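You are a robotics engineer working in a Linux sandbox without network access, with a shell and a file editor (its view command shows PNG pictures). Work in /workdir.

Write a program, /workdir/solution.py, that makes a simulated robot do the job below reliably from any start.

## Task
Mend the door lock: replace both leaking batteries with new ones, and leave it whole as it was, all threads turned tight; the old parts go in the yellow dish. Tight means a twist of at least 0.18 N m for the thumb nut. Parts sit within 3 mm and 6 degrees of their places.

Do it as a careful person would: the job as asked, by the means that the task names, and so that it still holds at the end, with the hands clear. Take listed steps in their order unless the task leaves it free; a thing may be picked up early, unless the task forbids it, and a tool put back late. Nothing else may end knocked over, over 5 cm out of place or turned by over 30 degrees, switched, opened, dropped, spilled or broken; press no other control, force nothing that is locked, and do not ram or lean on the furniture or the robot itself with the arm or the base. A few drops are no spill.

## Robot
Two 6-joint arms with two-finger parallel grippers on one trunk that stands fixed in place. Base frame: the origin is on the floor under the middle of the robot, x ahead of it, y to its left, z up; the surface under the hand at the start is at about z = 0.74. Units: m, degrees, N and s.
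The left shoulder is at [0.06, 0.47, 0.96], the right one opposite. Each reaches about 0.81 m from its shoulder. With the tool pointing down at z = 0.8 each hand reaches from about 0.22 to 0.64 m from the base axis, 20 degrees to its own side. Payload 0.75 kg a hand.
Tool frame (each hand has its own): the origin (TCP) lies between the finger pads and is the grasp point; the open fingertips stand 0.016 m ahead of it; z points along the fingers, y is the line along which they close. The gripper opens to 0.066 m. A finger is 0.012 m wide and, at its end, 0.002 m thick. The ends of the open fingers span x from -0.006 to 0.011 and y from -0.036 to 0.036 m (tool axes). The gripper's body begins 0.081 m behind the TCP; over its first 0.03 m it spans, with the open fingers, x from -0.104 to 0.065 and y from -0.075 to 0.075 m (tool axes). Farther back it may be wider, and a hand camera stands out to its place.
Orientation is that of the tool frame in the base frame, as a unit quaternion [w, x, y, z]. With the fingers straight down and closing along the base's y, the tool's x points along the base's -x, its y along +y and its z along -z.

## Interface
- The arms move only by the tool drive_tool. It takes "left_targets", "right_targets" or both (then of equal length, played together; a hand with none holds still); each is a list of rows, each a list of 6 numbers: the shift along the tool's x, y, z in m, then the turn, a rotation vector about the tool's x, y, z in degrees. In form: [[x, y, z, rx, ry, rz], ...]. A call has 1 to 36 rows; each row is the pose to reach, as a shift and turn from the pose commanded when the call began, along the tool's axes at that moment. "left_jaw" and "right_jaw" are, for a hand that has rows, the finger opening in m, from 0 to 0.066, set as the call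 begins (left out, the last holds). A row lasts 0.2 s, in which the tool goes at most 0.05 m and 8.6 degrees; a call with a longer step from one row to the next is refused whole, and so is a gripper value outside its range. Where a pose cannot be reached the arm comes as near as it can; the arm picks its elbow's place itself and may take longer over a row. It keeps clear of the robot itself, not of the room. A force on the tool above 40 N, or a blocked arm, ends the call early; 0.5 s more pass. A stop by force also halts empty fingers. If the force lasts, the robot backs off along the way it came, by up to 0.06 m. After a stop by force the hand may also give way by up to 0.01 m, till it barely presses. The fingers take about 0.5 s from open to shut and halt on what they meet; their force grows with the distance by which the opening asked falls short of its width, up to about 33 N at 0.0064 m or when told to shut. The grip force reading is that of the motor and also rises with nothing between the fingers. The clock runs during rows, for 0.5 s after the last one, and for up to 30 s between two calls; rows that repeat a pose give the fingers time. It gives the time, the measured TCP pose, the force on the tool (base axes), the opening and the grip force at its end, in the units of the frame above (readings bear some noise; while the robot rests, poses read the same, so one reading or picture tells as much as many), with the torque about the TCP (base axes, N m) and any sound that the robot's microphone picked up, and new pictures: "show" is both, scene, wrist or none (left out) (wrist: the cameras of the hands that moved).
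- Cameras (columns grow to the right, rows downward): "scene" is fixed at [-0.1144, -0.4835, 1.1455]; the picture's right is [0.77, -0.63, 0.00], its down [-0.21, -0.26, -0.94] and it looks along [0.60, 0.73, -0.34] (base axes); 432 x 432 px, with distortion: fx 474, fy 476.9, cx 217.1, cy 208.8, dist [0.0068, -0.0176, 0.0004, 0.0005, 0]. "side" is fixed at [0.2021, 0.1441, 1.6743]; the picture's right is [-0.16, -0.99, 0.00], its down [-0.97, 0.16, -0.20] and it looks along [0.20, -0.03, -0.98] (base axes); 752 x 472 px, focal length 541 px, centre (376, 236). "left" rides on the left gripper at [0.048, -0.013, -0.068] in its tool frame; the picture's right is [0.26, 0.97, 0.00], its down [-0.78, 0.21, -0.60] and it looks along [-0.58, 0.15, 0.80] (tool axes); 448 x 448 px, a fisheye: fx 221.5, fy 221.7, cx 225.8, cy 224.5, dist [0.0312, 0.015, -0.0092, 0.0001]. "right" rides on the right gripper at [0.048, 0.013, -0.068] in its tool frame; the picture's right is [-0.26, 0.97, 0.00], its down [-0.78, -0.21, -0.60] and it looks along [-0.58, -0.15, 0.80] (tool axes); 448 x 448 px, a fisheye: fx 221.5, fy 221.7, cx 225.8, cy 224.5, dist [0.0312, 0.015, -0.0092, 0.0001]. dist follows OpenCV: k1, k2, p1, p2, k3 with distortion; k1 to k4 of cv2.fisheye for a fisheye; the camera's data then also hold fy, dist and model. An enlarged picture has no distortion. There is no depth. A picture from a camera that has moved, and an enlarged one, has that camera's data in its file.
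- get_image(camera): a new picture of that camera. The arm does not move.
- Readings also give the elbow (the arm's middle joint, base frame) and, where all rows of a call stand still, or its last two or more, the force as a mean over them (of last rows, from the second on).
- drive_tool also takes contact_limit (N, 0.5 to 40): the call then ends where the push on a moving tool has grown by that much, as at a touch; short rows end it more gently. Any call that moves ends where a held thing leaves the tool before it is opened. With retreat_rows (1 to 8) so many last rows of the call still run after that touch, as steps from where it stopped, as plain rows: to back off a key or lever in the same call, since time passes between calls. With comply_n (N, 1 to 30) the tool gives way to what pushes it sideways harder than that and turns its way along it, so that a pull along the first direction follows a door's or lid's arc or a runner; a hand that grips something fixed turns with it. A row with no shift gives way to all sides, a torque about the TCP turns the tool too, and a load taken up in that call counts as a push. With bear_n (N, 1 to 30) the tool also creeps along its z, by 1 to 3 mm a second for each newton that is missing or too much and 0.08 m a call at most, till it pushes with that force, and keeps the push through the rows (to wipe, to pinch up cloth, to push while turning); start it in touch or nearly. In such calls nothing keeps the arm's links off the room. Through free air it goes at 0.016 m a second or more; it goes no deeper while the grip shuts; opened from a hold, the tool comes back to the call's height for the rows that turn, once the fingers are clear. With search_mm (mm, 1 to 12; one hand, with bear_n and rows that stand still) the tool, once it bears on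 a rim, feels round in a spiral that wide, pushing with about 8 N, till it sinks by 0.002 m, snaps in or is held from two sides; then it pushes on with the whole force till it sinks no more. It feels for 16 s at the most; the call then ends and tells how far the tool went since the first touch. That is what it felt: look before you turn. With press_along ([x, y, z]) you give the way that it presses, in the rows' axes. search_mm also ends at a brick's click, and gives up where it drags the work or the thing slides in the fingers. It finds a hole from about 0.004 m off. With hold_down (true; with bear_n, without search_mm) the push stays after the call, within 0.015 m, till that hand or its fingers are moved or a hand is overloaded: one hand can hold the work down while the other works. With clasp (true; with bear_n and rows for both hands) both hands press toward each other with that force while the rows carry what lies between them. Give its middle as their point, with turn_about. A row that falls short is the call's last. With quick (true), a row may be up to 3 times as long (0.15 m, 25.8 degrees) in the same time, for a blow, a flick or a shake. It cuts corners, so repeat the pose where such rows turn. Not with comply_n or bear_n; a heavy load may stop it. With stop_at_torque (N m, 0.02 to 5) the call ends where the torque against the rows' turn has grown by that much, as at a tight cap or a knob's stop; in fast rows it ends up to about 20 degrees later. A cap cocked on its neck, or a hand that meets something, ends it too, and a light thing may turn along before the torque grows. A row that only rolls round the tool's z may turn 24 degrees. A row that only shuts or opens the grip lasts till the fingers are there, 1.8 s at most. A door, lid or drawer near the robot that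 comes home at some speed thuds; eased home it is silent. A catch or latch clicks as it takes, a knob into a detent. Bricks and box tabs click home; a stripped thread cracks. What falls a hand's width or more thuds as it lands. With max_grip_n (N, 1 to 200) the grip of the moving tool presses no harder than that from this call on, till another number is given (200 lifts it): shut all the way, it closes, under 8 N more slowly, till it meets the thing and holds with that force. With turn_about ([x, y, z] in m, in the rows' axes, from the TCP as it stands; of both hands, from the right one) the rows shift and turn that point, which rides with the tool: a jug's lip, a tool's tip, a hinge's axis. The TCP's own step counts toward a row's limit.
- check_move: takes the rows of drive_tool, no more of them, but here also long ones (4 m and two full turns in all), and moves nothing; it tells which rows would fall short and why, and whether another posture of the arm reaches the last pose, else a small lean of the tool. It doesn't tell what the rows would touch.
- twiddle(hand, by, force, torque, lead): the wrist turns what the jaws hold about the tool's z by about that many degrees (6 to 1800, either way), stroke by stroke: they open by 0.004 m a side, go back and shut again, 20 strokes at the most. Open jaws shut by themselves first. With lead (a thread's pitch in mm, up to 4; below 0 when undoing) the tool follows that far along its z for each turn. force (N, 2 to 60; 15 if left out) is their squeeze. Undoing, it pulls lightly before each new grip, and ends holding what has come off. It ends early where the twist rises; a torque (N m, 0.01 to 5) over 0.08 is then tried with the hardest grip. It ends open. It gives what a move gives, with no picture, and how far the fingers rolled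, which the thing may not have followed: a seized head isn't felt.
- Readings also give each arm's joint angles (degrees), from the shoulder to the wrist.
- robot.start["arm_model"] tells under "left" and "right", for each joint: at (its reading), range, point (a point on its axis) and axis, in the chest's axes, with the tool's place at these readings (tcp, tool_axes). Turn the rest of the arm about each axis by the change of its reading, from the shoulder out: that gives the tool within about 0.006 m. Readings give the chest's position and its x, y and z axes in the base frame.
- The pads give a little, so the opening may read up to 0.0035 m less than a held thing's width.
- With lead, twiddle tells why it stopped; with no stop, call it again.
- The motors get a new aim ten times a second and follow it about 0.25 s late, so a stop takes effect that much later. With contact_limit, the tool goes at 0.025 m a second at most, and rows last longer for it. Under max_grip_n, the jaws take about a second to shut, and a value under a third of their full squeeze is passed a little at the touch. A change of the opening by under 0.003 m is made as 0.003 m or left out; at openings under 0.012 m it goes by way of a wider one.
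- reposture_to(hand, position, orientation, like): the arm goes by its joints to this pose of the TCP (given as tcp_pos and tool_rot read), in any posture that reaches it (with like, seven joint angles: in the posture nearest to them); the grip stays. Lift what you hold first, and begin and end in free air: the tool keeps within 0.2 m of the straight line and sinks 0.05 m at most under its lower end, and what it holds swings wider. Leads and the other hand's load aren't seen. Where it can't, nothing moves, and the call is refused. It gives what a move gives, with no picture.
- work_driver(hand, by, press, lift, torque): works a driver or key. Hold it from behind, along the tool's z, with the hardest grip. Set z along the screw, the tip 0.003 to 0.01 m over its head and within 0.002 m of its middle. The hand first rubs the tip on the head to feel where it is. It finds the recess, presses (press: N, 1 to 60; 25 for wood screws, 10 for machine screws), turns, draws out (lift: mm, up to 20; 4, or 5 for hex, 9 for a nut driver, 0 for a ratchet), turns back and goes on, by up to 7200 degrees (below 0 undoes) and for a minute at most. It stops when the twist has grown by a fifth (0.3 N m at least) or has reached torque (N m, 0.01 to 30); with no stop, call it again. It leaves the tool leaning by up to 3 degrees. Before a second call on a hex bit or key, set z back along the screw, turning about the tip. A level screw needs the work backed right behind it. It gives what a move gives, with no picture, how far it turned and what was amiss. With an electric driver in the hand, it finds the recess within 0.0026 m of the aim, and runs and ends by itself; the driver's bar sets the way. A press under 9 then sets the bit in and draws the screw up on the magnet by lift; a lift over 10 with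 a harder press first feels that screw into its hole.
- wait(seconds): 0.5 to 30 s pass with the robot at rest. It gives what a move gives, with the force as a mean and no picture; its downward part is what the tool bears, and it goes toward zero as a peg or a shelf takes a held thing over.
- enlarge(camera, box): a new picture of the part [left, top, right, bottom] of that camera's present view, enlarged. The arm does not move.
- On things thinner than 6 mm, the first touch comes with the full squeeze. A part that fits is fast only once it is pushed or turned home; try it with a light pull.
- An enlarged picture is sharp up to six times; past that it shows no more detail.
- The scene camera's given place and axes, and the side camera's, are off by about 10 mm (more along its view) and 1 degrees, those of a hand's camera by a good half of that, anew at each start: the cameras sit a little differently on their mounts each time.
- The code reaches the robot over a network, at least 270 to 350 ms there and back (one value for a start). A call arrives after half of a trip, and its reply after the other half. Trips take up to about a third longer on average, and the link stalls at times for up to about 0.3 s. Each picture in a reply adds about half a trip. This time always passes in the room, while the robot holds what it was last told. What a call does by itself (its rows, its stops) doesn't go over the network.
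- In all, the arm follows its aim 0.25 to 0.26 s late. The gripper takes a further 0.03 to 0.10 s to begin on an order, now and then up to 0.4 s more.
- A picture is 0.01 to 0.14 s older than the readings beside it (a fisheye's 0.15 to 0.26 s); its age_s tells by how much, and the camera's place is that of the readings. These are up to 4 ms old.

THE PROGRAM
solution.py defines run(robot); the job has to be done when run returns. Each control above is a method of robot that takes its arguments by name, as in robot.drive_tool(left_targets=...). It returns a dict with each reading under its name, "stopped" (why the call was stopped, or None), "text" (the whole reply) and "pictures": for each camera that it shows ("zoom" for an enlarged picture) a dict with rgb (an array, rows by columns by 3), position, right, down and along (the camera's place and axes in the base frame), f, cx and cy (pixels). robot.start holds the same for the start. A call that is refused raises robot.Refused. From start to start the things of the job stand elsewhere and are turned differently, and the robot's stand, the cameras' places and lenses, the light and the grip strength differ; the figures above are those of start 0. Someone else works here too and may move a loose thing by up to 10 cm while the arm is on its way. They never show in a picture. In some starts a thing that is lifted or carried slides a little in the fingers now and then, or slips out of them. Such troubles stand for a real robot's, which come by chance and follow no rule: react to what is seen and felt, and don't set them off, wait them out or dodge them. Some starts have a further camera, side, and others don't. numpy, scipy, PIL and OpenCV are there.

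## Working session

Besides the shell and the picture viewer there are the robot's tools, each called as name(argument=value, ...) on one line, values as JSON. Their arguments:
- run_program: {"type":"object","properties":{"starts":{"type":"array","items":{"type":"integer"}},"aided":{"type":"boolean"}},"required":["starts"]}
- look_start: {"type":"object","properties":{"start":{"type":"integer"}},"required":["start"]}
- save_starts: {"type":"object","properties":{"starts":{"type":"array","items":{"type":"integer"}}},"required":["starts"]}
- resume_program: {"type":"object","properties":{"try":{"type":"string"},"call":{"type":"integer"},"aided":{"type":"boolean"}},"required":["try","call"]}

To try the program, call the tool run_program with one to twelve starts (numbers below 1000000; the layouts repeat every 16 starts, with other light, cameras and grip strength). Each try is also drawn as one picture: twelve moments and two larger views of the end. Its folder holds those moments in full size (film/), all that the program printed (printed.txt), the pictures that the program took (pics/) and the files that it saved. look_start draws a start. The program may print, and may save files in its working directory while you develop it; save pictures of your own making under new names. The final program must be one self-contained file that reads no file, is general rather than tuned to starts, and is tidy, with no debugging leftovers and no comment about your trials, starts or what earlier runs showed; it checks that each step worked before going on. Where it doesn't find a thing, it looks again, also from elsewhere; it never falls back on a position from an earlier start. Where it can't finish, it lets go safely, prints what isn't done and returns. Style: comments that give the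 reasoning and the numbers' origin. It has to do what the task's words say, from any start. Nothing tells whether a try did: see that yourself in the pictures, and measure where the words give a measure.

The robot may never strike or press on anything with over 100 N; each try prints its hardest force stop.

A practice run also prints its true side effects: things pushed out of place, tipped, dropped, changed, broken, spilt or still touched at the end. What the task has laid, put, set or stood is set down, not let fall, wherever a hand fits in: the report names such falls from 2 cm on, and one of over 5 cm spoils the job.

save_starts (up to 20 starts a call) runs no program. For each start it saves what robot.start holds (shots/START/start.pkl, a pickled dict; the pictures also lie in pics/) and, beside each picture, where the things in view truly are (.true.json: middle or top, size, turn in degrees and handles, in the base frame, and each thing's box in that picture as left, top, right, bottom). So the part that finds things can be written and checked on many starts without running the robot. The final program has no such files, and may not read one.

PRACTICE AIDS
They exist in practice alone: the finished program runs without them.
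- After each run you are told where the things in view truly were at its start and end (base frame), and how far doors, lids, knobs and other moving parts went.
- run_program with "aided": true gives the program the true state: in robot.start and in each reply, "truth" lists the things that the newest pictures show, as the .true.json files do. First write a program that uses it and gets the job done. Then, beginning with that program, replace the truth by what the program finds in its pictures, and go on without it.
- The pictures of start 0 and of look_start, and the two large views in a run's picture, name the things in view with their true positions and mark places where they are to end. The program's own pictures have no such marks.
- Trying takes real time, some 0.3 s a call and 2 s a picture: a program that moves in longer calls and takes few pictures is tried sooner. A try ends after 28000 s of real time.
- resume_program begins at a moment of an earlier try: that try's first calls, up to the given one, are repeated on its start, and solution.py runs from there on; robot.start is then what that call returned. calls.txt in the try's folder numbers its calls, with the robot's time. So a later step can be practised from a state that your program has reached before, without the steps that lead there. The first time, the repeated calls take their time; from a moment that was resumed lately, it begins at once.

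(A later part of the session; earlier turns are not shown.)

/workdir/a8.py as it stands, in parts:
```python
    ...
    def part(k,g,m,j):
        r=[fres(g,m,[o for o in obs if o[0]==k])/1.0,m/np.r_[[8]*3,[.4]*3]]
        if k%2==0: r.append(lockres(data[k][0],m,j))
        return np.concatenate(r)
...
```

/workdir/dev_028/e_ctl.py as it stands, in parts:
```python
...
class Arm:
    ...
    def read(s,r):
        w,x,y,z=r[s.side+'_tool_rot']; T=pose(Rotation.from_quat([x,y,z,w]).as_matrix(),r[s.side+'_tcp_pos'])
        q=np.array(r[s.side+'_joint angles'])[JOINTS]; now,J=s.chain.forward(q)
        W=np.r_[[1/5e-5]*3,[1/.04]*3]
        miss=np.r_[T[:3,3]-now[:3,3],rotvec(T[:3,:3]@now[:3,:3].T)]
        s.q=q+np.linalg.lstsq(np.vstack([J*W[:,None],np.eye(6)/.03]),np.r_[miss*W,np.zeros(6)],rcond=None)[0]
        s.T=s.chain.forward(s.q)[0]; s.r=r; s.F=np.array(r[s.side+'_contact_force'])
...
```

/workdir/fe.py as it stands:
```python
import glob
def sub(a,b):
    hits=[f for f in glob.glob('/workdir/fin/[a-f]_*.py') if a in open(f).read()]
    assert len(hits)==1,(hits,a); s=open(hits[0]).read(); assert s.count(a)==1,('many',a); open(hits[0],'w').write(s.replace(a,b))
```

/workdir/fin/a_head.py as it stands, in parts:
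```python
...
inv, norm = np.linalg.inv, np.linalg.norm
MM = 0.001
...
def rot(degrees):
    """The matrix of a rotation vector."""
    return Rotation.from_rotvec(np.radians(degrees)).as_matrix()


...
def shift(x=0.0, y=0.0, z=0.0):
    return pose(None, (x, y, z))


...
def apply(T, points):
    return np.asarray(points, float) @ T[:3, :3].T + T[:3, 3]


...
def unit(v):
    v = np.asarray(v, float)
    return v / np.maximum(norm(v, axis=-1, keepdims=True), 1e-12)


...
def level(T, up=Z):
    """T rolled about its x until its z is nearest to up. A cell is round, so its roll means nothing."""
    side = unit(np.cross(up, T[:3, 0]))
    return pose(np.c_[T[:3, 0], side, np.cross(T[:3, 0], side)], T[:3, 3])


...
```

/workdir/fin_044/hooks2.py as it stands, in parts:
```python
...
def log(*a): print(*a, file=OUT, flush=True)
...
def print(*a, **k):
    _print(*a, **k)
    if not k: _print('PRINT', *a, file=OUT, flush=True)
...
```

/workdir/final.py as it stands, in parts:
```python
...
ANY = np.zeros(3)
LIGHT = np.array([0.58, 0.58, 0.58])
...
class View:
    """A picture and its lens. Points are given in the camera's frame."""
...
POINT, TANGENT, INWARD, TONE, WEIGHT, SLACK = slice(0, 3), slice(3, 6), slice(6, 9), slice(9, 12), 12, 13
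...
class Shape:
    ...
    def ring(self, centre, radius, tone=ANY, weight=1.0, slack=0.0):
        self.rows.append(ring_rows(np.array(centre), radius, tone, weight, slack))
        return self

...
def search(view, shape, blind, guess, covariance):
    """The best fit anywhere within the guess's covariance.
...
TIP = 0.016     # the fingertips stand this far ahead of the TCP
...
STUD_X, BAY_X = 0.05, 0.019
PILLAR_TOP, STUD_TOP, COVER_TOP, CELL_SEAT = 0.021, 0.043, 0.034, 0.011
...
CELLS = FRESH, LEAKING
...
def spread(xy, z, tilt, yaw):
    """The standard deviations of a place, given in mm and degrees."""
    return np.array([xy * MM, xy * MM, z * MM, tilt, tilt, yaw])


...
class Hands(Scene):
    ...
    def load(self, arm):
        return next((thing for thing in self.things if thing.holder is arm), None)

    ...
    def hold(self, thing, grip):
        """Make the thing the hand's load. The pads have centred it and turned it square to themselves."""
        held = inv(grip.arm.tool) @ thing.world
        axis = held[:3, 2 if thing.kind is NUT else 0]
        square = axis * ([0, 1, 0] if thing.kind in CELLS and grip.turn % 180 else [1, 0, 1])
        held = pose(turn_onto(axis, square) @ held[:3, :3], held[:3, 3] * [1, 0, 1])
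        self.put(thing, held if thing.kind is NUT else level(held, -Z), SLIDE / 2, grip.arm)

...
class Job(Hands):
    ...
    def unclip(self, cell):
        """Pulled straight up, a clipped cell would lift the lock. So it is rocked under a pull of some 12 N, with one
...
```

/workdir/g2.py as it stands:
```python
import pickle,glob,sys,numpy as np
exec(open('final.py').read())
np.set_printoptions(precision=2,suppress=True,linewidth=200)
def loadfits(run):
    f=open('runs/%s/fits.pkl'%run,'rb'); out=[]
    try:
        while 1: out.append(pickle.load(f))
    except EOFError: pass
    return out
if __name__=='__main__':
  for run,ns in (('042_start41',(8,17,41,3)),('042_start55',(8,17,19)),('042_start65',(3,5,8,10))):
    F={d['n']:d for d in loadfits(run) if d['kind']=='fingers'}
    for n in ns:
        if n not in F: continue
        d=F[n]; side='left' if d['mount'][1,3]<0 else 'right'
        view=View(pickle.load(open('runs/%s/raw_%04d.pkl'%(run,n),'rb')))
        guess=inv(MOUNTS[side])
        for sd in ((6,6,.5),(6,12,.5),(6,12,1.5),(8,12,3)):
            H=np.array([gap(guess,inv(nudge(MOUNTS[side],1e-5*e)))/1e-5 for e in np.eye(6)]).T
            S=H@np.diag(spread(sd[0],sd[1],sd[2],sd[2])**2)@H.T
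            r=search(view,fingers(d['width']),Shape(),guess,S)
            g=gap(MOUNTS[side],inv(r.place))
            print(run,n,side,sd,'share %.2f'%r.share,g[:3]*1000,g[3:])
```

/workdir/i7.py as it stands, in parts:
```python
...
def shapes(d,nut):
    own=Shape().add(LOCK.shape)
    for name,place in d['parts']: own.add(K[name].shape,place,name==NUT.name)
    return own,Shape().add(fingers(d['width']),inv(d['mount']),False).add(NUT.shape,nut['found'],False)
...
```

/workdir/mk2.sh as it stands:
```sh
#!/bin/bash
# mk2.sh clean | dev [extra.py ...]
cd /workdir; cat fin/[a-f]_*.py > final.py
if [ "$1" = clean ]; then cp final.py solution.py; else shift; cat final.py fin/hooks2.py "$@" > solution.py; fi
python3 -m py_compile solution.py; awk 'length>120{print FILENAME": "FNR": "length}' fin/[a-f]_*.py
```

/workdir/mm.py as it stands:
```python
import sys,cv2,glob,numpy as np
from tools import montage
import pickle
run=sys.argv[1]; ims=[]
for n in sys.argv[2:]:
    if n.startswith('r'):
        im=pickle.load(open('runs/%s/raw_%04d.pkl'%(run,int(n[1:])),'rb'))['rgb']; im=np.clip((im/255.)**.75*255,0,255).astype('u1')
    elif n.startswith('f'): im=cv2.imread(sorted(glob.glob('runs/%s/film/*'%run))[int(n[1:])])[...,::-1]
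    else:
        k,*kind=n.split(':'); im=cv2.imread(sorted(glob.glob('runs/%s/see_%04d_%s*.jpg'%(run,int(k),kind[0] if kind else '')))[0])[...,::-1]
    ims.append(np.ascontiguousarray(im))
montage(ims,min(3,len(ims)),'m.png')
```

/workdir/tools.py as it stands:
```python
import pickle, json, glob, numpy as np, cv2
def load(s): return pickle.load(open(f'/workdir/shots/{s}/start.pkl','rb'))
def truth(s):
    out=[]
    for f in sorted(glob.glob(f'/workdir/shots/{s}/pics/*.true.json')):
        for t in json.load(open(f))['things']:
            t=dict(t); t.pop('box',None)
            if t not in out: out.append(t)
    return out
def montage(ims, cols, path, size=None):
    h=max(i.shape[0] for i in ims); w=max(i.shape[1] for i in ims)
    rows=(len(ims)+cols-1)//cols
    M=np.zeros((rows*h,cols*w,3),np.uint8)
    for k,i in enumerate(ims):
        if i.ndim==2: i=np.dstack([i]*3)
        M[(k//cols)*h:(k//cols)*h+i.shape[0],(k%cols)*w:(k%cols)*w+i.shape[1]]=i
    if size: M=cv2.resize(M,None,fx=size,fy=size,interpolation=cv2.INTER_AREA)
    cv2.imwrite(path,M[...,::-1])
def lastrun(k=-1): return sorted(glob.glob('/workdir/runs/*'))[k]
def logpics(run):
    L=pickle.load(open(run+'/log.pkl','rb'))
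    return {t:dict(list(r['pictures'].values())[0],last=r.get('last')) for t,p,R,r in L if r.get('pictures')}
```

```bash
cd /workdir; cat > i9.py <<'E'
from g2 import *
import re
for run in sorted(glob.glob('runs/04[245]_start*')):
    run=run[5:]; F=loadfits(run); L=open('runs/%s/log.txt'%run).read().split('\n')
    i=0; step=-1
    while i<len(L):
        if L[i].startswith('STEP'): step=int(L[i].split()[1])
        if step in (6,7) and L[i].strip().startswith('push') and L[i-1].strip().startswith('settle'):
            n=int(re.search(r'#(\d+)',L[i]).group(1)); j=i; P=[]; snap=False
            while L[j].strip().startswith(('push','#')):
                if 'snap' in L[j]: snap=True
                if 'push' in L[j]: P.append(L[j])
                j+=1
            d=[d for d in F if d['n']<n and d['held'] and d['kind']=='fresh cell'][-1]
            held=level(d['mount']@d['found'],-Z); pad=apply(inv(held),[0,0,TIP-.006])
            lk=[d for d in F if d['n']<n and d['kind']=='lock'][-1]; lock=lk['camera']@lk['found']
            errs=[np.array(re.search(r'err \[(.*?)\]',p).group(1).split(),float) for p in P[:4]]
            fz=[float(re.search(r'F \[(.*?)\]',p).group(1).split(',')[2]) for p in P[:5]]
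            pitch=np.degrees(np.arcsin(held[2,0]))
            print(run,n,'snap' if snap else 'NONE','tool x in cell %+.1f'%(held[0,0]),'x %+.1f z %.1f'%(held[0,3]*1e3,held[2,3]*1e3),'pitch %+.1f'%pitch,'axial err',np.array([e@lock[:3,1] for e in errs]).round(1),'across',np.array([e@lock[:3,0] for e in errs]).round(1),'fz',np.round(fz))
            i=j
        i+=1
E
python3 i9.py
```

```text
042_start42 282 snap tool x in cell -1.0 x +3.7 z 9.6 pitch +2.4 axial err [-0.1 -0.7 -0.4] across [-0.   0.1  0.1] fz [ 4.  9. 17.]
042_start42 339 snap tool x in cell -1.0 x +4.0 z 9.4 pitch +2.2 axial err [ 0.3 -0.1 -0.3  0. ] across [0.3 0.5 0.1 0.1] fz [ 4. 10. 15. 18.]
042_start43 283 snap tool x in cell +1.0 x +4.1 z 10.9 pitch -0.4 axial err [0.4 0.4 0.4 0.4] across [ 1.5  0.1 -0.2  0.1] fz [ 6.  2. 12. 14.]
042_start43 322 snap tool x in cell -1.0 x +3.1 z 11.4 pitch +2.1 axial err [ 0.5 -0.2 -0.2] across [-0.8  0.6  0.9] fz [ 5.  9. 12.]
042_start44 272 snap tool x in cell -1.0 x +3.3 z 9.1 pitch +2.1 axial err [-0.4 -0.5 -0.2] across [0.  0.4 0.6] fz [ 5.  8. 17.]
042_start45 255 snap tool x in cell -1.0 x +4.3 z 6.5 pitch -8.4 axial err [-0.4 -0.5 -0.5 -0.4] across [-0.9  0.5  0.4  0.5] fz [ 5.  7. 12. 23. 26.]
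042_start45 285 snap tool x in cell +1.0 x +4.3 z 9.3 pitch -0.8 axial err [-0.8  1.1  1.1] across [-0.2  0.6  0.3] fz [ 5. 10.  9.]
042_start47 258 snap tool x in cell -1.0 x +2.8 z 10.5 pitch +2.4 axial err [-0.8 -0.8 -0.6] across [-1.2  0.8  1. ] fz [ 4.  9. 17.]
042_start47 284 snap tool x in cell +1.0 x +4.3 z 9.2 pitch -0.7 axial err [-0.1  0.5  0.5] across [-0.9 -0.1  0.4] fz [ 4.  9. 10.]
042_start54 245 snap tool x in cell -1.0 x +2.7 z 9.3 pitch +2.4 axial err [-0.5 -0.9 -0.3] across [-1.3  0.2  0.2] fz [ 5. 11. 16.]
042_start54 277 snap tool x in cell -1.0 x +4.4 z 8.7 pitch +6.3 axial err [-0.3 -0.7 -0.8] across [-1.9  0.5  0.6] fz [ 5. 12. 16.]
042_start55 302 snap tool x in cell -1.0 x +3.5 z 11.3 pitch +2.3 axial err [-0.5 -0.5 -0.7 -0.5] across [-0.5 -0.2  0.6  0.4] fz [ 4.  8. 11. 13. 18.]
042_start55 357 snap tool x in cell +1.0 x +3.0 z 6.3 pitch -0.1 axial err [-0.1  1.   0.9  1.3] across [0.  0.1 0.1 0.3] fz [ 5.  8.  9. 14.]
042_start56 265 snap tool x in cell +1.0 x +2.6 z 7.4 pitch -0.1 axial err [-0.7  0.7  0.8] across [-1.1 -0.6 -0.2] fz [ 5.  9. 10.]
042_start56 314 snap tool x in cell +1.0 x +3.5 z 10.8 pitch -0.6 axial err [-0.  1.  1.] across [-1.  -0.8 -0.1] fz [5. 9. 9.]
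042_start62 247 snap tool x in cell +1.0 x +1.4 z 8.6 pitch -0.5 axial err [-0.   0.7  0.8  0.6] across [ 0.7 -0.2  0.1  0.5] fz [ 6.  7. 10. 19.]
042_start62 282 snap tool x in cell -1.0 x +1.1 z 14.2 pitch -8.3 axial err [-0.4 -0.2  0.3  0.2] across [-0.7  0.1  0.4  0.5] fz [ 4.  8. 14. 20.]
042_start64 268 snap tool x in cell -1.0 x +4.6 z 8.3 pitch +2.4 axial err [ 0.1 -0.4 -0.5 -0.2] across [0.5 0.7 1.  1.1] fz [ 6.  8.  8. 16. 21.]
042_start64 319 snap tool x in cell +1.0 x +3.0 z 7.9 pitch -0.3 axial err [-0.2  0.6  0.5  0.8] across [-1.3  0.1  0.1  0.2] fz [ 5.  7. 10. 12.]
042_start65 244 snap tool x in cell +1.0 x +2.8 z 11.3 pitch -0.6 axial err [0.6 0.7 0.8 1. ] across [ 1.  -0.9  0.   0.3] fz [ 4.  8.  9. 18.]
042_start65 297 snap tool x in cell -1.0 x +4.3 z 10.1 pitch +2.4 axial err [-0.1 -0.7 -0.5 -0.6] across [0.6 0.9 0.7 0.8] fz [ 4.  6. 10. 15.]
044_start41 248 snap tool x in cell +1.0 x +3.0 z 8.6 pitch +0.2 axial err [-0.2  0.8  1. ] across [0.8 0.7 0.2] fz [ 5.  7. 15.]
044_start41 305 snap tool x in cell -1.0 x +2.6 z 7.2 pitch +1.7 axial err [ 0.3 -0.1  0. ] across [0.7 0.6 0.5] fz [ 5. 11. 16.]
044_start44 257 snap tool x in cell -1.0 x +3.9 z 6.3 pitch -6.7 axial err [ 0.1 -0.3 -0.2 -0.1] across [-0.7 -0.1  0.2  0.3] fz [ 6. 10. 16. 28. 33.]
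044_start44 298 snap tool x in cell +1.0 x +3.1 z 12.0 pitch -0.0 axial err [-0.4  0.3  0.2] across [-0.1  0.4  0.5] fz [ 6. 11. 15.]
044_start57 261 snap tool x in cell +1.0 x +2.9 z 10.9 pitch -0.2 axial err [-0.   0.8  0.8] across [-0.  -0.1 -0.1] fz [ 7. 10. 11.]
044_start57 313 snap tool x in cell -1.0 x +3.8 z 10.5 pitch +2.3 axial err [-0.6 -0.6 -0.6  0. ] across [0.  0.1 0.3 0.1] fz [ 4. 10. 12. 25.]
044_start58 276 snap tool x in cell -1.0 x +5.0 z 8.9 pitch +2.3 axial err [ 0.9 -0.6 -0.7] across [-0.3 -0.5 -0.2] fz [5. 8. 8.]
044_start58 320 NONE tool x in cell +1.0 x +1.4 z 12.5 pitch +9.6 axial err [-1.2  0.4  0.9  1.2] across [-0.7 -0.2  0.1  0. ] fz [ 5. 12. 18. 27. 26.]
044_start58 338 NONE tool x in cell +1.0 x +1.6 z 12.5 pitch +9.7 axial err [-0.2  0.5  0.7  1.1] across [-0.7 -0.5  0.1  0. ] fz [ 5. 10. 14. 25. 26.]
044_start58 382 snap tool x in cell -1.0 x +2.0 z 8.1 pitch +2.3 axial err [ 0.5 -0.1 -0.2  0.1] across [0.1 0.3 0.2 0.3] fz [ 6. 10. 11. 19. 22.]
044_start59 248 snap tool x in cell -1.0 x +2.5 z 11.4 pitch +1.9 axial err [ 0.8 -0.7 -0.7] across [0.6 0.2 0.7] fz [ 7.  9. 11.]
044_start59 298 snap tool x in cell +1.0 x +2.6 z 8.1 pitch -0.6 axial err [0.4 1.  0.9] across [-1.2 -0.2 -0. ] fz [5. 8. 9.]
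044_start60 258 snap tool x in cell -1.0 x +3.5 z 9.2 pitch +1.9 axial err [ 0.1 -0.6 -0.6] across [0.4 0.5 0.8] fz [ 6. 10. 15.]
044_start60 290 snap tool x in cell +1.0 x +3.5 z 12.3 pitch +0.1 axial err [0.9 0.8 1. ] across [1.4 0.6 0.7] fz [ 6.  8. 19.]
044_start61 294 snap tool x in cell -1.0 x +2.7 z 9.4 pitch +2.2 axial err [ 0.2 -0.5 -0.1] across [-0.3  0.5  0.5] fz [ 7. 10. 21.]
044_start61 324 snap tool x in cell +1.0 x +2.3 z 10.5 pitch -0.5 axial err [-0.5  1.2  0.9] across [-1.6  0.2 -0. ] fz [ 4.  8. 11.]
044_start63 291 snap tool x in cell -1.0 x +1.5 z 12.7 pitch +2.0 axial err [0.9 0.3 0.  0.7] across [0.8 1.3 0.5 0.6] fz [ 4.  7.  9. 16.]
044_start63 318 snap tool x in cell +1.0 x +4.4 z 9.9 pitch -0.8 axial err [0.  0.3 0.7] across [-1.5 -0.5  0.3] fz [ 4. 10. 11.]
044_start66 289 snap tool x in cell -1.0 x +3.6 z 10.2 pitch +2.2 axial err [-0.3 -0.6 -0.5 -0.5] across [0.5 0.7 0.8 0.8] fz [ 4. 10. 12. 18.]
044_start66 342 snap tool x in cell -1.0 x +3.0 z 9.4 pitch +2.3 axial err [ 0.3 -0.3 -0.2  0.2] across [0.5 0.7 0.6 0.7] fz [ 3.  9.  8. 15.]
044_start67 300 snap tool x in cell +1.0 x +4.3 z 12.4 pitch -0.8 axial err [0.4 1.1 1. ] across [-0.3 -0.2 -0.2] fz [4. 7. 9.]
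044_start67 352 snap tool x in cell -1.0 x +2.2 z 10.7 pitch +2.3 axial err [-1.1 -0.8 -0.6  0. ] across [0.1 0.2 0.4 0.5] fz [ 4. 12. 12. 20.]
044_start69 253 snap tool x in cell +1.0 x +3.2 z 10.7 pitch +0.2 axial err [-0.2  0.7  1. ] across [-0.   0.2  0.3] fz [ 4. 10.  9.]
044_start69 305 snap tool x in cell -1.0 x +3.7 z 10.7 pitch +2.4 axial err [-0.2 -0.4 -0.4 -0.2] across [-0.8 -0.   0.4  0.5] fz [ 5.  9. 10. 18.]
045_start58 282 snap tool x in cell -1.0 x +3.3 z 8.3 pitch +2.0 axial err [ 0.3 -0.4 -0.3] across [-0.2  0.1  0.4] fz [5. 9. 9.]
045_start58 339 snap tool x in cell -1.0 x +4.1 z 8.6 pitch +2.4 axial err [ 0.6 -0.1 -0.1  0.1] across [-0.3  0.   0.3  0.4] fz [ 5. 12. 12. 21.]
045_start61 274 snap tool x in cell -1.0 x +2.6 z 8.4 pitch +1.8 axial err [ 0.3 -0.3 -0.2  0.2] across [0.4 0.7 0.8 0.9] fz [ 4. 11. 13. 22.]
045_start61 301 NONE tool x in cell +1.0 x +1.0 z 11.9 pitch -0.8 axial err [0.1 0.9 1.  1.1] across [-0.5  0.3  0.2  0.4] fz [ 4. 11. 20. 21. 28.]
045_start61 345 snap tool x in cell -1.0 x +2.5 z 9.4 pitch +2.1 axial err [-0.4 -0.3 -0.4  0.1] across [-1.   0.   0.1  0.2] fz [ 5.  5. 10. 17.]
045_start63 260 snap tool x in cell -1.0 x +2.5 z 8.3 pitch +1.8 axial err [-0.3 -0.5 -0.5  0.1] across [-0.2  0.   0.7  0.8] fz [ 4. 10. 13. 22.]
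045_start63 288 snap tool x in cell +1.0 x +3.3 z 9.6 pitch -0.7 axial err [-1.2  0.7  0.6  0.9] across [-1.7 -0.2  0.2  0.4] fz [ 4.  8. 11. 14.]
045_start68 263 snap tool x in cell -1.0 x +4.2 z 8.1 pitch +6.8 axial err [ 0.9 -0.4 -0.3] across [-0.1 -0.   0.1] fz [ 5. 12. 16.]
045_start68 321 snap tool x in cell -1.0 x +3.5 z 8.8 pitch +2.4 axial err [ 0.3 -0.  -0.2] across [ 0.4  0.1 -0. ] fz [ 5. 10. 16.]
045_start70 255 snap tool x in cell -1.0 x +1.8 z 9.8 pitch +2.7 axial err [-0.5 -0.5 -0.2] across [-0.5  0.7  0.8] fz [ 6. 12. 16.]
045_start70 285 snap tool x in cell +1.0 x +1.6 z 12.0 pitch -0.9 axial err [0.6 0.7 0.8] across [0.9 0.8 0.4] fz [ 5. 12. 11.]
045_start71 287 snap tool x in cell +1.0 x +2.9 z 9.9 pitch -0.8 axial err [-0.5  0.6  0.7  0.9] across [-0.5 -1.   0.1  0.1] fz [ 6.  6. 11. 13.]
045_start71 340 snap tool x in cell +1.0 x +3.6 z 10.2 pitch -0.5 axial err [0.6 1.2 1.3 1.7] across [-0.1  0.1 -0.2  0.1] fz [ 6.  8. 10. 15.]
045_start72 265 snap tool x in cell +1.0 x +2.1 z 9.4 pitch -0.6 axial err [-0.3  0.7  0.6] across [-0.1  0.3  0.3] fz [ 5. 10. 13.]
045_start72 313 snap tool x in cell +1.0 x +2.2 z 11.2 pitch -0.9 axial err [-0.3  0.4  0.4  0.6] across [-0.9 -0.5 -0.  -0.3] fz [ 5.  7. 10. 14.]
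045_start73 324 NONE tool x in cell +1.0 x +1.1 z 12.4 pitch +5.0 axial err [0.4 0.8 0.7 1.1] across [0.1 0.2 0.2 0. ] fz [ 5.  6. 16. 30. 35.]
045_start73 374 snap tool x in cell -1.0 x +3.5 z 8.2 pitch +2.3 axial err [-1.5 -0.6 -0.7 -0.3] across [ 0.5 -0.3  0.2  0.1] fz [ 6.  8. 10. 23.]
045_start73 407 snap tool x in cell +1.0 x +2.4 z 9.2 pitch +0.6 axial err [-0.8  0.6  0.6  1. ] across [-0.1 -0.1  0.2 -0.1] fz [ 6.  6. 10. 19.]
045_start74 274 snap tool x in cell -1.0 x +1.9 z 10.0 pitch +2.1 axial err [-0.3 -0.2 -0.3] across [0.5 0.2 0. ] fz [ 4.  9. 12.]
045_start74 330 snap tool x in cell -1.0 x +3.8 z 8.6 pitch +1.7 axial err [-0.9 -1.1 -1.1] across [-0.2 -0.1  0.1] fz [ 4.  7. 12.]
045_start75 259 snap tool x in cell +1.0 x +2.1 z 11.8 pitch -0.2 axial err [-1.3  0.6  0.6] across [-1.6  0.4 -0.3] fz [ 6.  9. 12.]
045_start75 314 snap tool x in cell +1.0 x +4.2 z 9.5 pitch -1.0 axial err [0.8 0.9 0.7 1.2] across [0.9 0.4 0.1 0.1] fz [ 4. 10. 10. 17.]
```

```bash
cd /workdir; python3 mm.py 045_start61 299:fresh 300:lock 272:fresh; cp m.png m1.png;  python3 mm.py 045_start73 320:fresh 321:lock $(ls runs/045_start73/see_040*fresh* | sed 's/.*see_0*//;s/_.*//' | tail -1):fresh; python3 -c "
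import cv2,numpy as np
cv2.imwrite('m.png',np.vstack([cv2.imread('m1.png'),cv2.imread('m.png')]))"; grep -B46 "fresh cell did not go in" runs/045_start61/log.txt | head -15 | cut -c1-170;  grep -B52 "fresh cell did not go in" runs/045_start73/log.txt | head -22 | cut -c1-170
```

```text
      push l #276 t 634 p [325.6 166.1 784.7] err [-0.3 -0.8  3. ] rot [-0.1 -0.2 -0.1] w 15.5 F [-6.9, 7.8, 13.2] q6 44
      push l #277 t 636 p [326.  166.  783.5] err [ 0.  -0.9  6.8] rot [-0.1 -0.2 -0.2] w 15.5 F [-8.7, 7.8, 21.9] q6 43
   see #282 l lock       share 0.89 n 459 chi 3 moved [0.4 0.7 0.3] [-0.1 -0.1  0. ]
   see #282 l fresh cell share 0.93 n 55 chi 1 moved [ 0.3 -0.4  0.9] [-0.   1.  -0.3]
      probe fresh cell seated 0.93 [ 0.3 -0.4  0.9] [-0.   1.  -0.3] obj 38
CHECKPOINT 7 call 282
STEP 7 put in a fresh cell
   cheapest 0.28 ['left', 180, 0, 0, 0]
   see #284 l tray       share 0.76 n 41 chi 4 moved [-0.1 -3.6 -1.7] [-0.6 -0.1  0.5]
   see #284 l yellow dish share 0.94 n 234 chi 9 moved [2.6 3.8 0.8] [ 0.2 -0.1 -0.6]
   see #284 l fresh cell share 0.94 n 74 chi 1 moved [ 0.8  0.2 -1. ] [-0.  1. -0.]
   cheapest 0.28 ['left', 180, 0, 0, 0]
   see #286 l fresh cell share 0.88 n 74 chi 6 moved [ 0.9 -0.2  0.8] [ 0.  -2.3 -0. ]
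    settle l #288 t 661 p [483.5 157.4 794.4] err [-0.1  0.2 -0.5] rot [ 0.5  0.  -0.4] w 27.0 F [6.8, -5.6, -3.2] q6 -113
lower True l #289 t 663 p [485.3 157.9 775.5] err [1.7 0.7 0.7] rot [0.1 0.1 0.2] w 27.0 F [-10.7, 7.4, -1.7] q6 -113
   cheapest 1.19 [[0.284, 0.061, 0.749], 83.953, 0]
   see #285 l leaking cell share 0.85 n 72 chi 1 moved [-0.1 -0.1  0.3] [0.  1.9 0.2]
      probe leaking cell  0.85 [-0.1 -0.1  0.3] [0.  1.9 0.2] obj 6
   see #286 l yellow dish share 0.97 n 137 chi 0 moved [ 0.5 -0.2 -0.7] [ 0.1 -0.2 -0.1]
lower True l #290 t 637 p [285.3  63.2 767.9] err [ 0.7 -1.   2.2] rot [-0.3 -0.2  0.2] w 15.5 F [0.6, -1.3, 2.3] q6 147
   see #293 l leaking cell share 0.72 n 95 chi 5 moved [0.4 2.2 2.3] [ 0.   0.3 -0.2]
CHECKPOINT 6 call 293
STEP 6 put in a fresh cell
   cheapest 8.05 ['left', 180, 10, 40, 0]
   see #295 l fresh cell share 0.95 n 74 chi 1 moved [-1.8 -0.4 -0.2] [-0.1  0.4  0.1]
   cheapest 9.39 ['left', 180, 5, 40, 0]
   see #297 l fresh cell share 0.88 n 74 chi 1 moved [ 0.4 -0.7  0.2] [-0.   0.4  0.1]
    settle l #303 t 676 p [590.1  31.7 772.1] err [-0.2 -0.6 -4.9] rot [ 0.1 -0.2 -0.7] w 27.4 F [-3.0, 2.6, -3.6] q6 144
lower True l #305 t 680 p [602.1  27.1 762.4] err [-0.5 -1.2  0.7] rot [ 0.1 -0.1 -0.3] w 27.2 F [-8.9, 8.9, -0.5] q6 141
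lower True l #307 t 683 p [605.2  26.4 760. ] err [ 0.5 -1.2  0.9] rot [ 0.1 -0.1  0.3] w 19.3 F [-3.2, 1.5, -1.7] q6 141
      shut l #308 t 685 p [604.6  25.6 758.7]  w 15.5 F [17.2, -21.1, -0.4] q6 141
lifts True l #309 t 688 p [604.8  25.8 775.2]  w 15.5 F [2.4, -2.5, -2.5] q6 140
   see #311 l fresh cell share 0.89 n 48 chi 2 moved [ 0.3  0.1 -1.6] [-0.   0.8  0.1]
      probe fresh cell  0.89 [ 0.3  0.1 -1.6] [-0.   0.8  0.1] obj 880
   see #311 l fresh cell share 0.89 n 48 chi 2 moved [ 0.3  0.1 -1.6] [-0.   0.8  0.1]
   see #314 l fresh cell share 0.82 n 48 chi 0 moved [-0.1 -0.   0. ] [0.  0.8 0.1]
      probe fresh cell  0.82 [-0.1 -0.   0. ] [0.  0.8 0.1] obj 12
```

View /workdir/m.png

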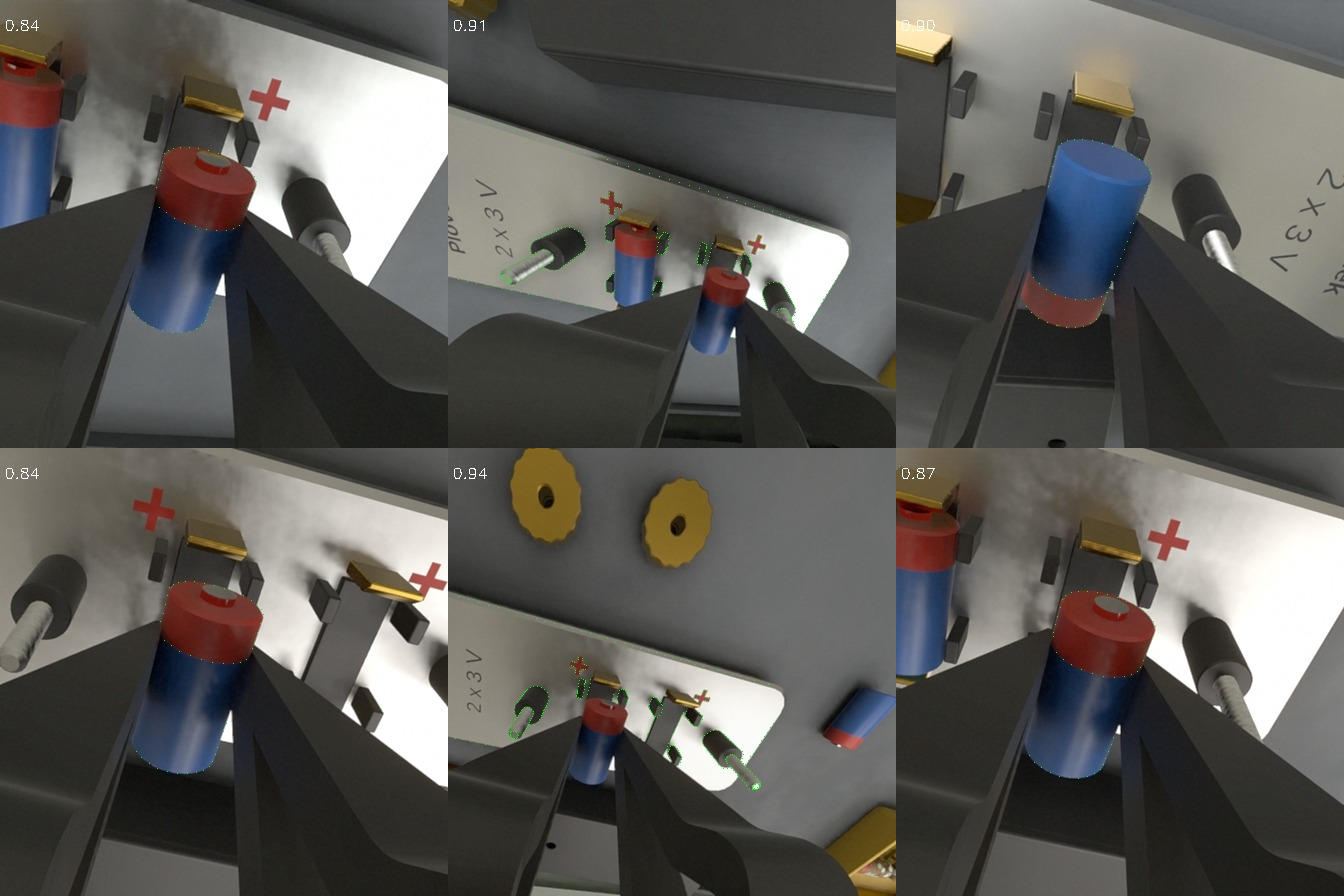

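```bash
cd /workdir; cat > p3.py <<'E'
from fe import sub
sub('''PAD = 2.7 * MM  # the middle of a finger's pad along the tool's x, where it touches a part 7 mm back from the tip''',
'''PAD = 3.2 * MM  # the middle of a finger's pad along the tool's x; at the tip it spans from -1.7 to 8 mm''')
sub('''which leave them 4 mm at either side."""''','''which leave them 2 mm at either side."""''')
sub('''abs(pad[0]) < 2 * MM and''','''abs(pad[0]) < 1.6 * MM and''')
sub('''        self.hold(part, grip)
        self.draw_off(part)

    def draw_off(self, part):''','''        self.hold(part, grip)
        self.draw_off(part, clipped=part.kind in CELLS)

    def draw_off(self, part, clipped=False):''')
sub('''        if part.kind in CELLS:
            self.unclip(part)
''','''        if clipped:
            self.unclip(part)
''')
E
python3 p3.py; ./mk2.sh dev
cat > i8.py <<'E'
from i7 import *
import sys
def variant(d,nut,ring,post,hole,tone):
    own,blind=shapes(d,nut)
    for i,r in enumerate(own.rows):
        if len(r) and abs(r[0,2]-STUD_TOP)<1e-6 and len(r)==14: r[:,WEIGHT]=ring
    own.outlined=[s._replace(weight=post,tone=tone) if s.round and abs(s.half[0]-.0025)<1e-6 else s for s in own.outlined]
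    if hole:
        for s in (1,-1): own.ring((s*STUD_X,0,COVER_TOP),3.5*MM,-LIGHT,hole,1*MM)
    return own,blind
truth={}
for V in ((1,1,0,ANY),(.4,2,0,ANY),(.4,2,0,LIGHT),(.4,2,1,LIGHT),(.01,2,0,LIGHT)):
  bad=tot=0; errs=[]; sh=[]
  for run,d,nut in cases:
    view=View(pickle.load(open('runs/%s/raw_%04d.pkl'%(run,d['n']-1),'rb')))
    s=min((1,-1),key=lambda s:norm(apply(d['found'],[s*.05,0,.04])-nut['found'][:3,3])); tip=[s*.05,0,.043]
    S=0.3*d['S']+np.diag(spread(2,0,0,0)**2)
    key=run,d['n']
    if key not in truth: truth[key]=search(view,*shapes(d,nut),d['found']@shift(-.004*(run=='045_start58' and d['n']>500)),0.3*d['S']).place
    own,blind=variant(d,nut,*V)
    for a in (None,0,90,180,270):
        g=d['found'] if a is None else truth[key]@shift(*(4*MM*rot([0,0,a])@X))
        r2=search(view,own,blind,g,S); p,q=apply(r2.place,tip),apply(truth[key],tip)
        e=norm(np.cross(unit(q),p))*1000; tot+=1; bad+=e>0.7
        if e<.7: errs.append(e); sh.append(r2.share)
  print(V,bad,tot,np.percentile(errs,[50,90,100]),np.percentile(sh,[0,50]),flush=True)
E
python3 i8.py
```

```text
(1, 1, 0, array([0., 0., 0.])) 17 240 [0.01 0.01 0.03] [0.8  0.85]
(0.4, 2, 0, array([0., 0., 0.])) 0 240 [0.03 0.04 0.06] [0.87 0.93]
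(0.4, 2, 0, array([0.58, 0.58, 0.58])) 0 240 [0.01 0.03 0.08] [0.87 0.93]
(0.4, 2, 1, array([0.58, 0.58, 0.58])) 0 240 [0.01 0.03 0.07] [0.88 0.92]
(0.01, 2, 0, array([0.58, 0.58, 0.58])) 0 240 [0.02 0.05 0.66] [0.8  0.97]
```

```bash
cd /workdir; sed -i 's/^for V in .*/for V in ((.2,1,0,ANY),(.3,1.5,0,ANY)):/' i8.py; python3 i8.py
cat > i10.py <<'E'
from i7 import *
exec(open('i8.py').read().split('truth={}')[0].split('import sys')[1])
for V in ((1,1,0,ANY),(.3,1.5,0,ANY)):
  out=[]
  for run,d,nut in cases:
    if not (run=='045_start58' or (run,d['n'])==('044_start66',423)): continue
    view=View(pickle.load(open('runs/%s/raw_%04d.pkl'%(run,d['n']),'rb')))
    s=min((1,-1),key=lambda s:norm(apply(d['found'],[s*.05,0,.04])-nut['found'][:3,3])); tip=[s*.05,0,.043]
    r=search(view,*variant(d,nut,*V),d['guess'],d['S']); print(V[:2],run,d['n'],'%.2f'%r.share,(apply(inv(d['found'])@r.place,tip)-tip)*1000)
E
python3 i10.py
```

```text
(0.2, 1, 0, array([0., 0., 0.])) 0 240 [0.03 0.05 0.07] [0.89 0.94]
(0.3, 1.5, 0, array([0., 0., 0.])) 0 240 [0.03 0.04 0.06] [0.88 0.93]
(1, 1) 044_start66 423 0.93 [ 0. -0.  0.]
(1, 1) 045_start58 422 0.81 [-0.  0.  0.]
(1, 1) 045_start58 511 0.71 [ 0. -0. -0.]
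(1, 1) 045_start58 545 0.74 [-0. -0. -0.]
(1, 1) 045_start58 599 0.78 [ 0.  0. -0.]
(1, 1) 045_start58 636 0.77 [-0. -0. -0.]
(1, 1) 045_start58 679 0.74 [ 0. -0.  0.]
(1, 1) 045_start58 715 0.76 [ 0. -0.  0.]
(1, 1) 045_start58 755 0.72 [-0. -0.  0.]
(0.3, 1.5) 044_start66 423 0.92 [-0.06  0.09 -1.38]
(0.3, 1.5) 045_start58 422 0.91 [ 0.3  -0.11 -0.22]
(0.3, 1.5) 045_start58 511 0.71 [0.36 0.36 0.07]
(0.3, 1.5) 045_start58 545 0.75 [0.26 0.9  0.16]
(0.3, 1.5) 045_start58 599 0.75 [0.24 0.41 0.11]
(0.3, 1.5) 045_start58 636 0.74 [0.3  0.66 0.11]
(0.3, 1.5) 045_start58 679 0.69 [0.15 0.45 0.06]
(0.3, 1.5) 045_start58 715 0.67 [0.34 0.29 0.09]
(0.3, 1.5) 045_start58 755 0.64 [0.34 0.36 0.11]
```

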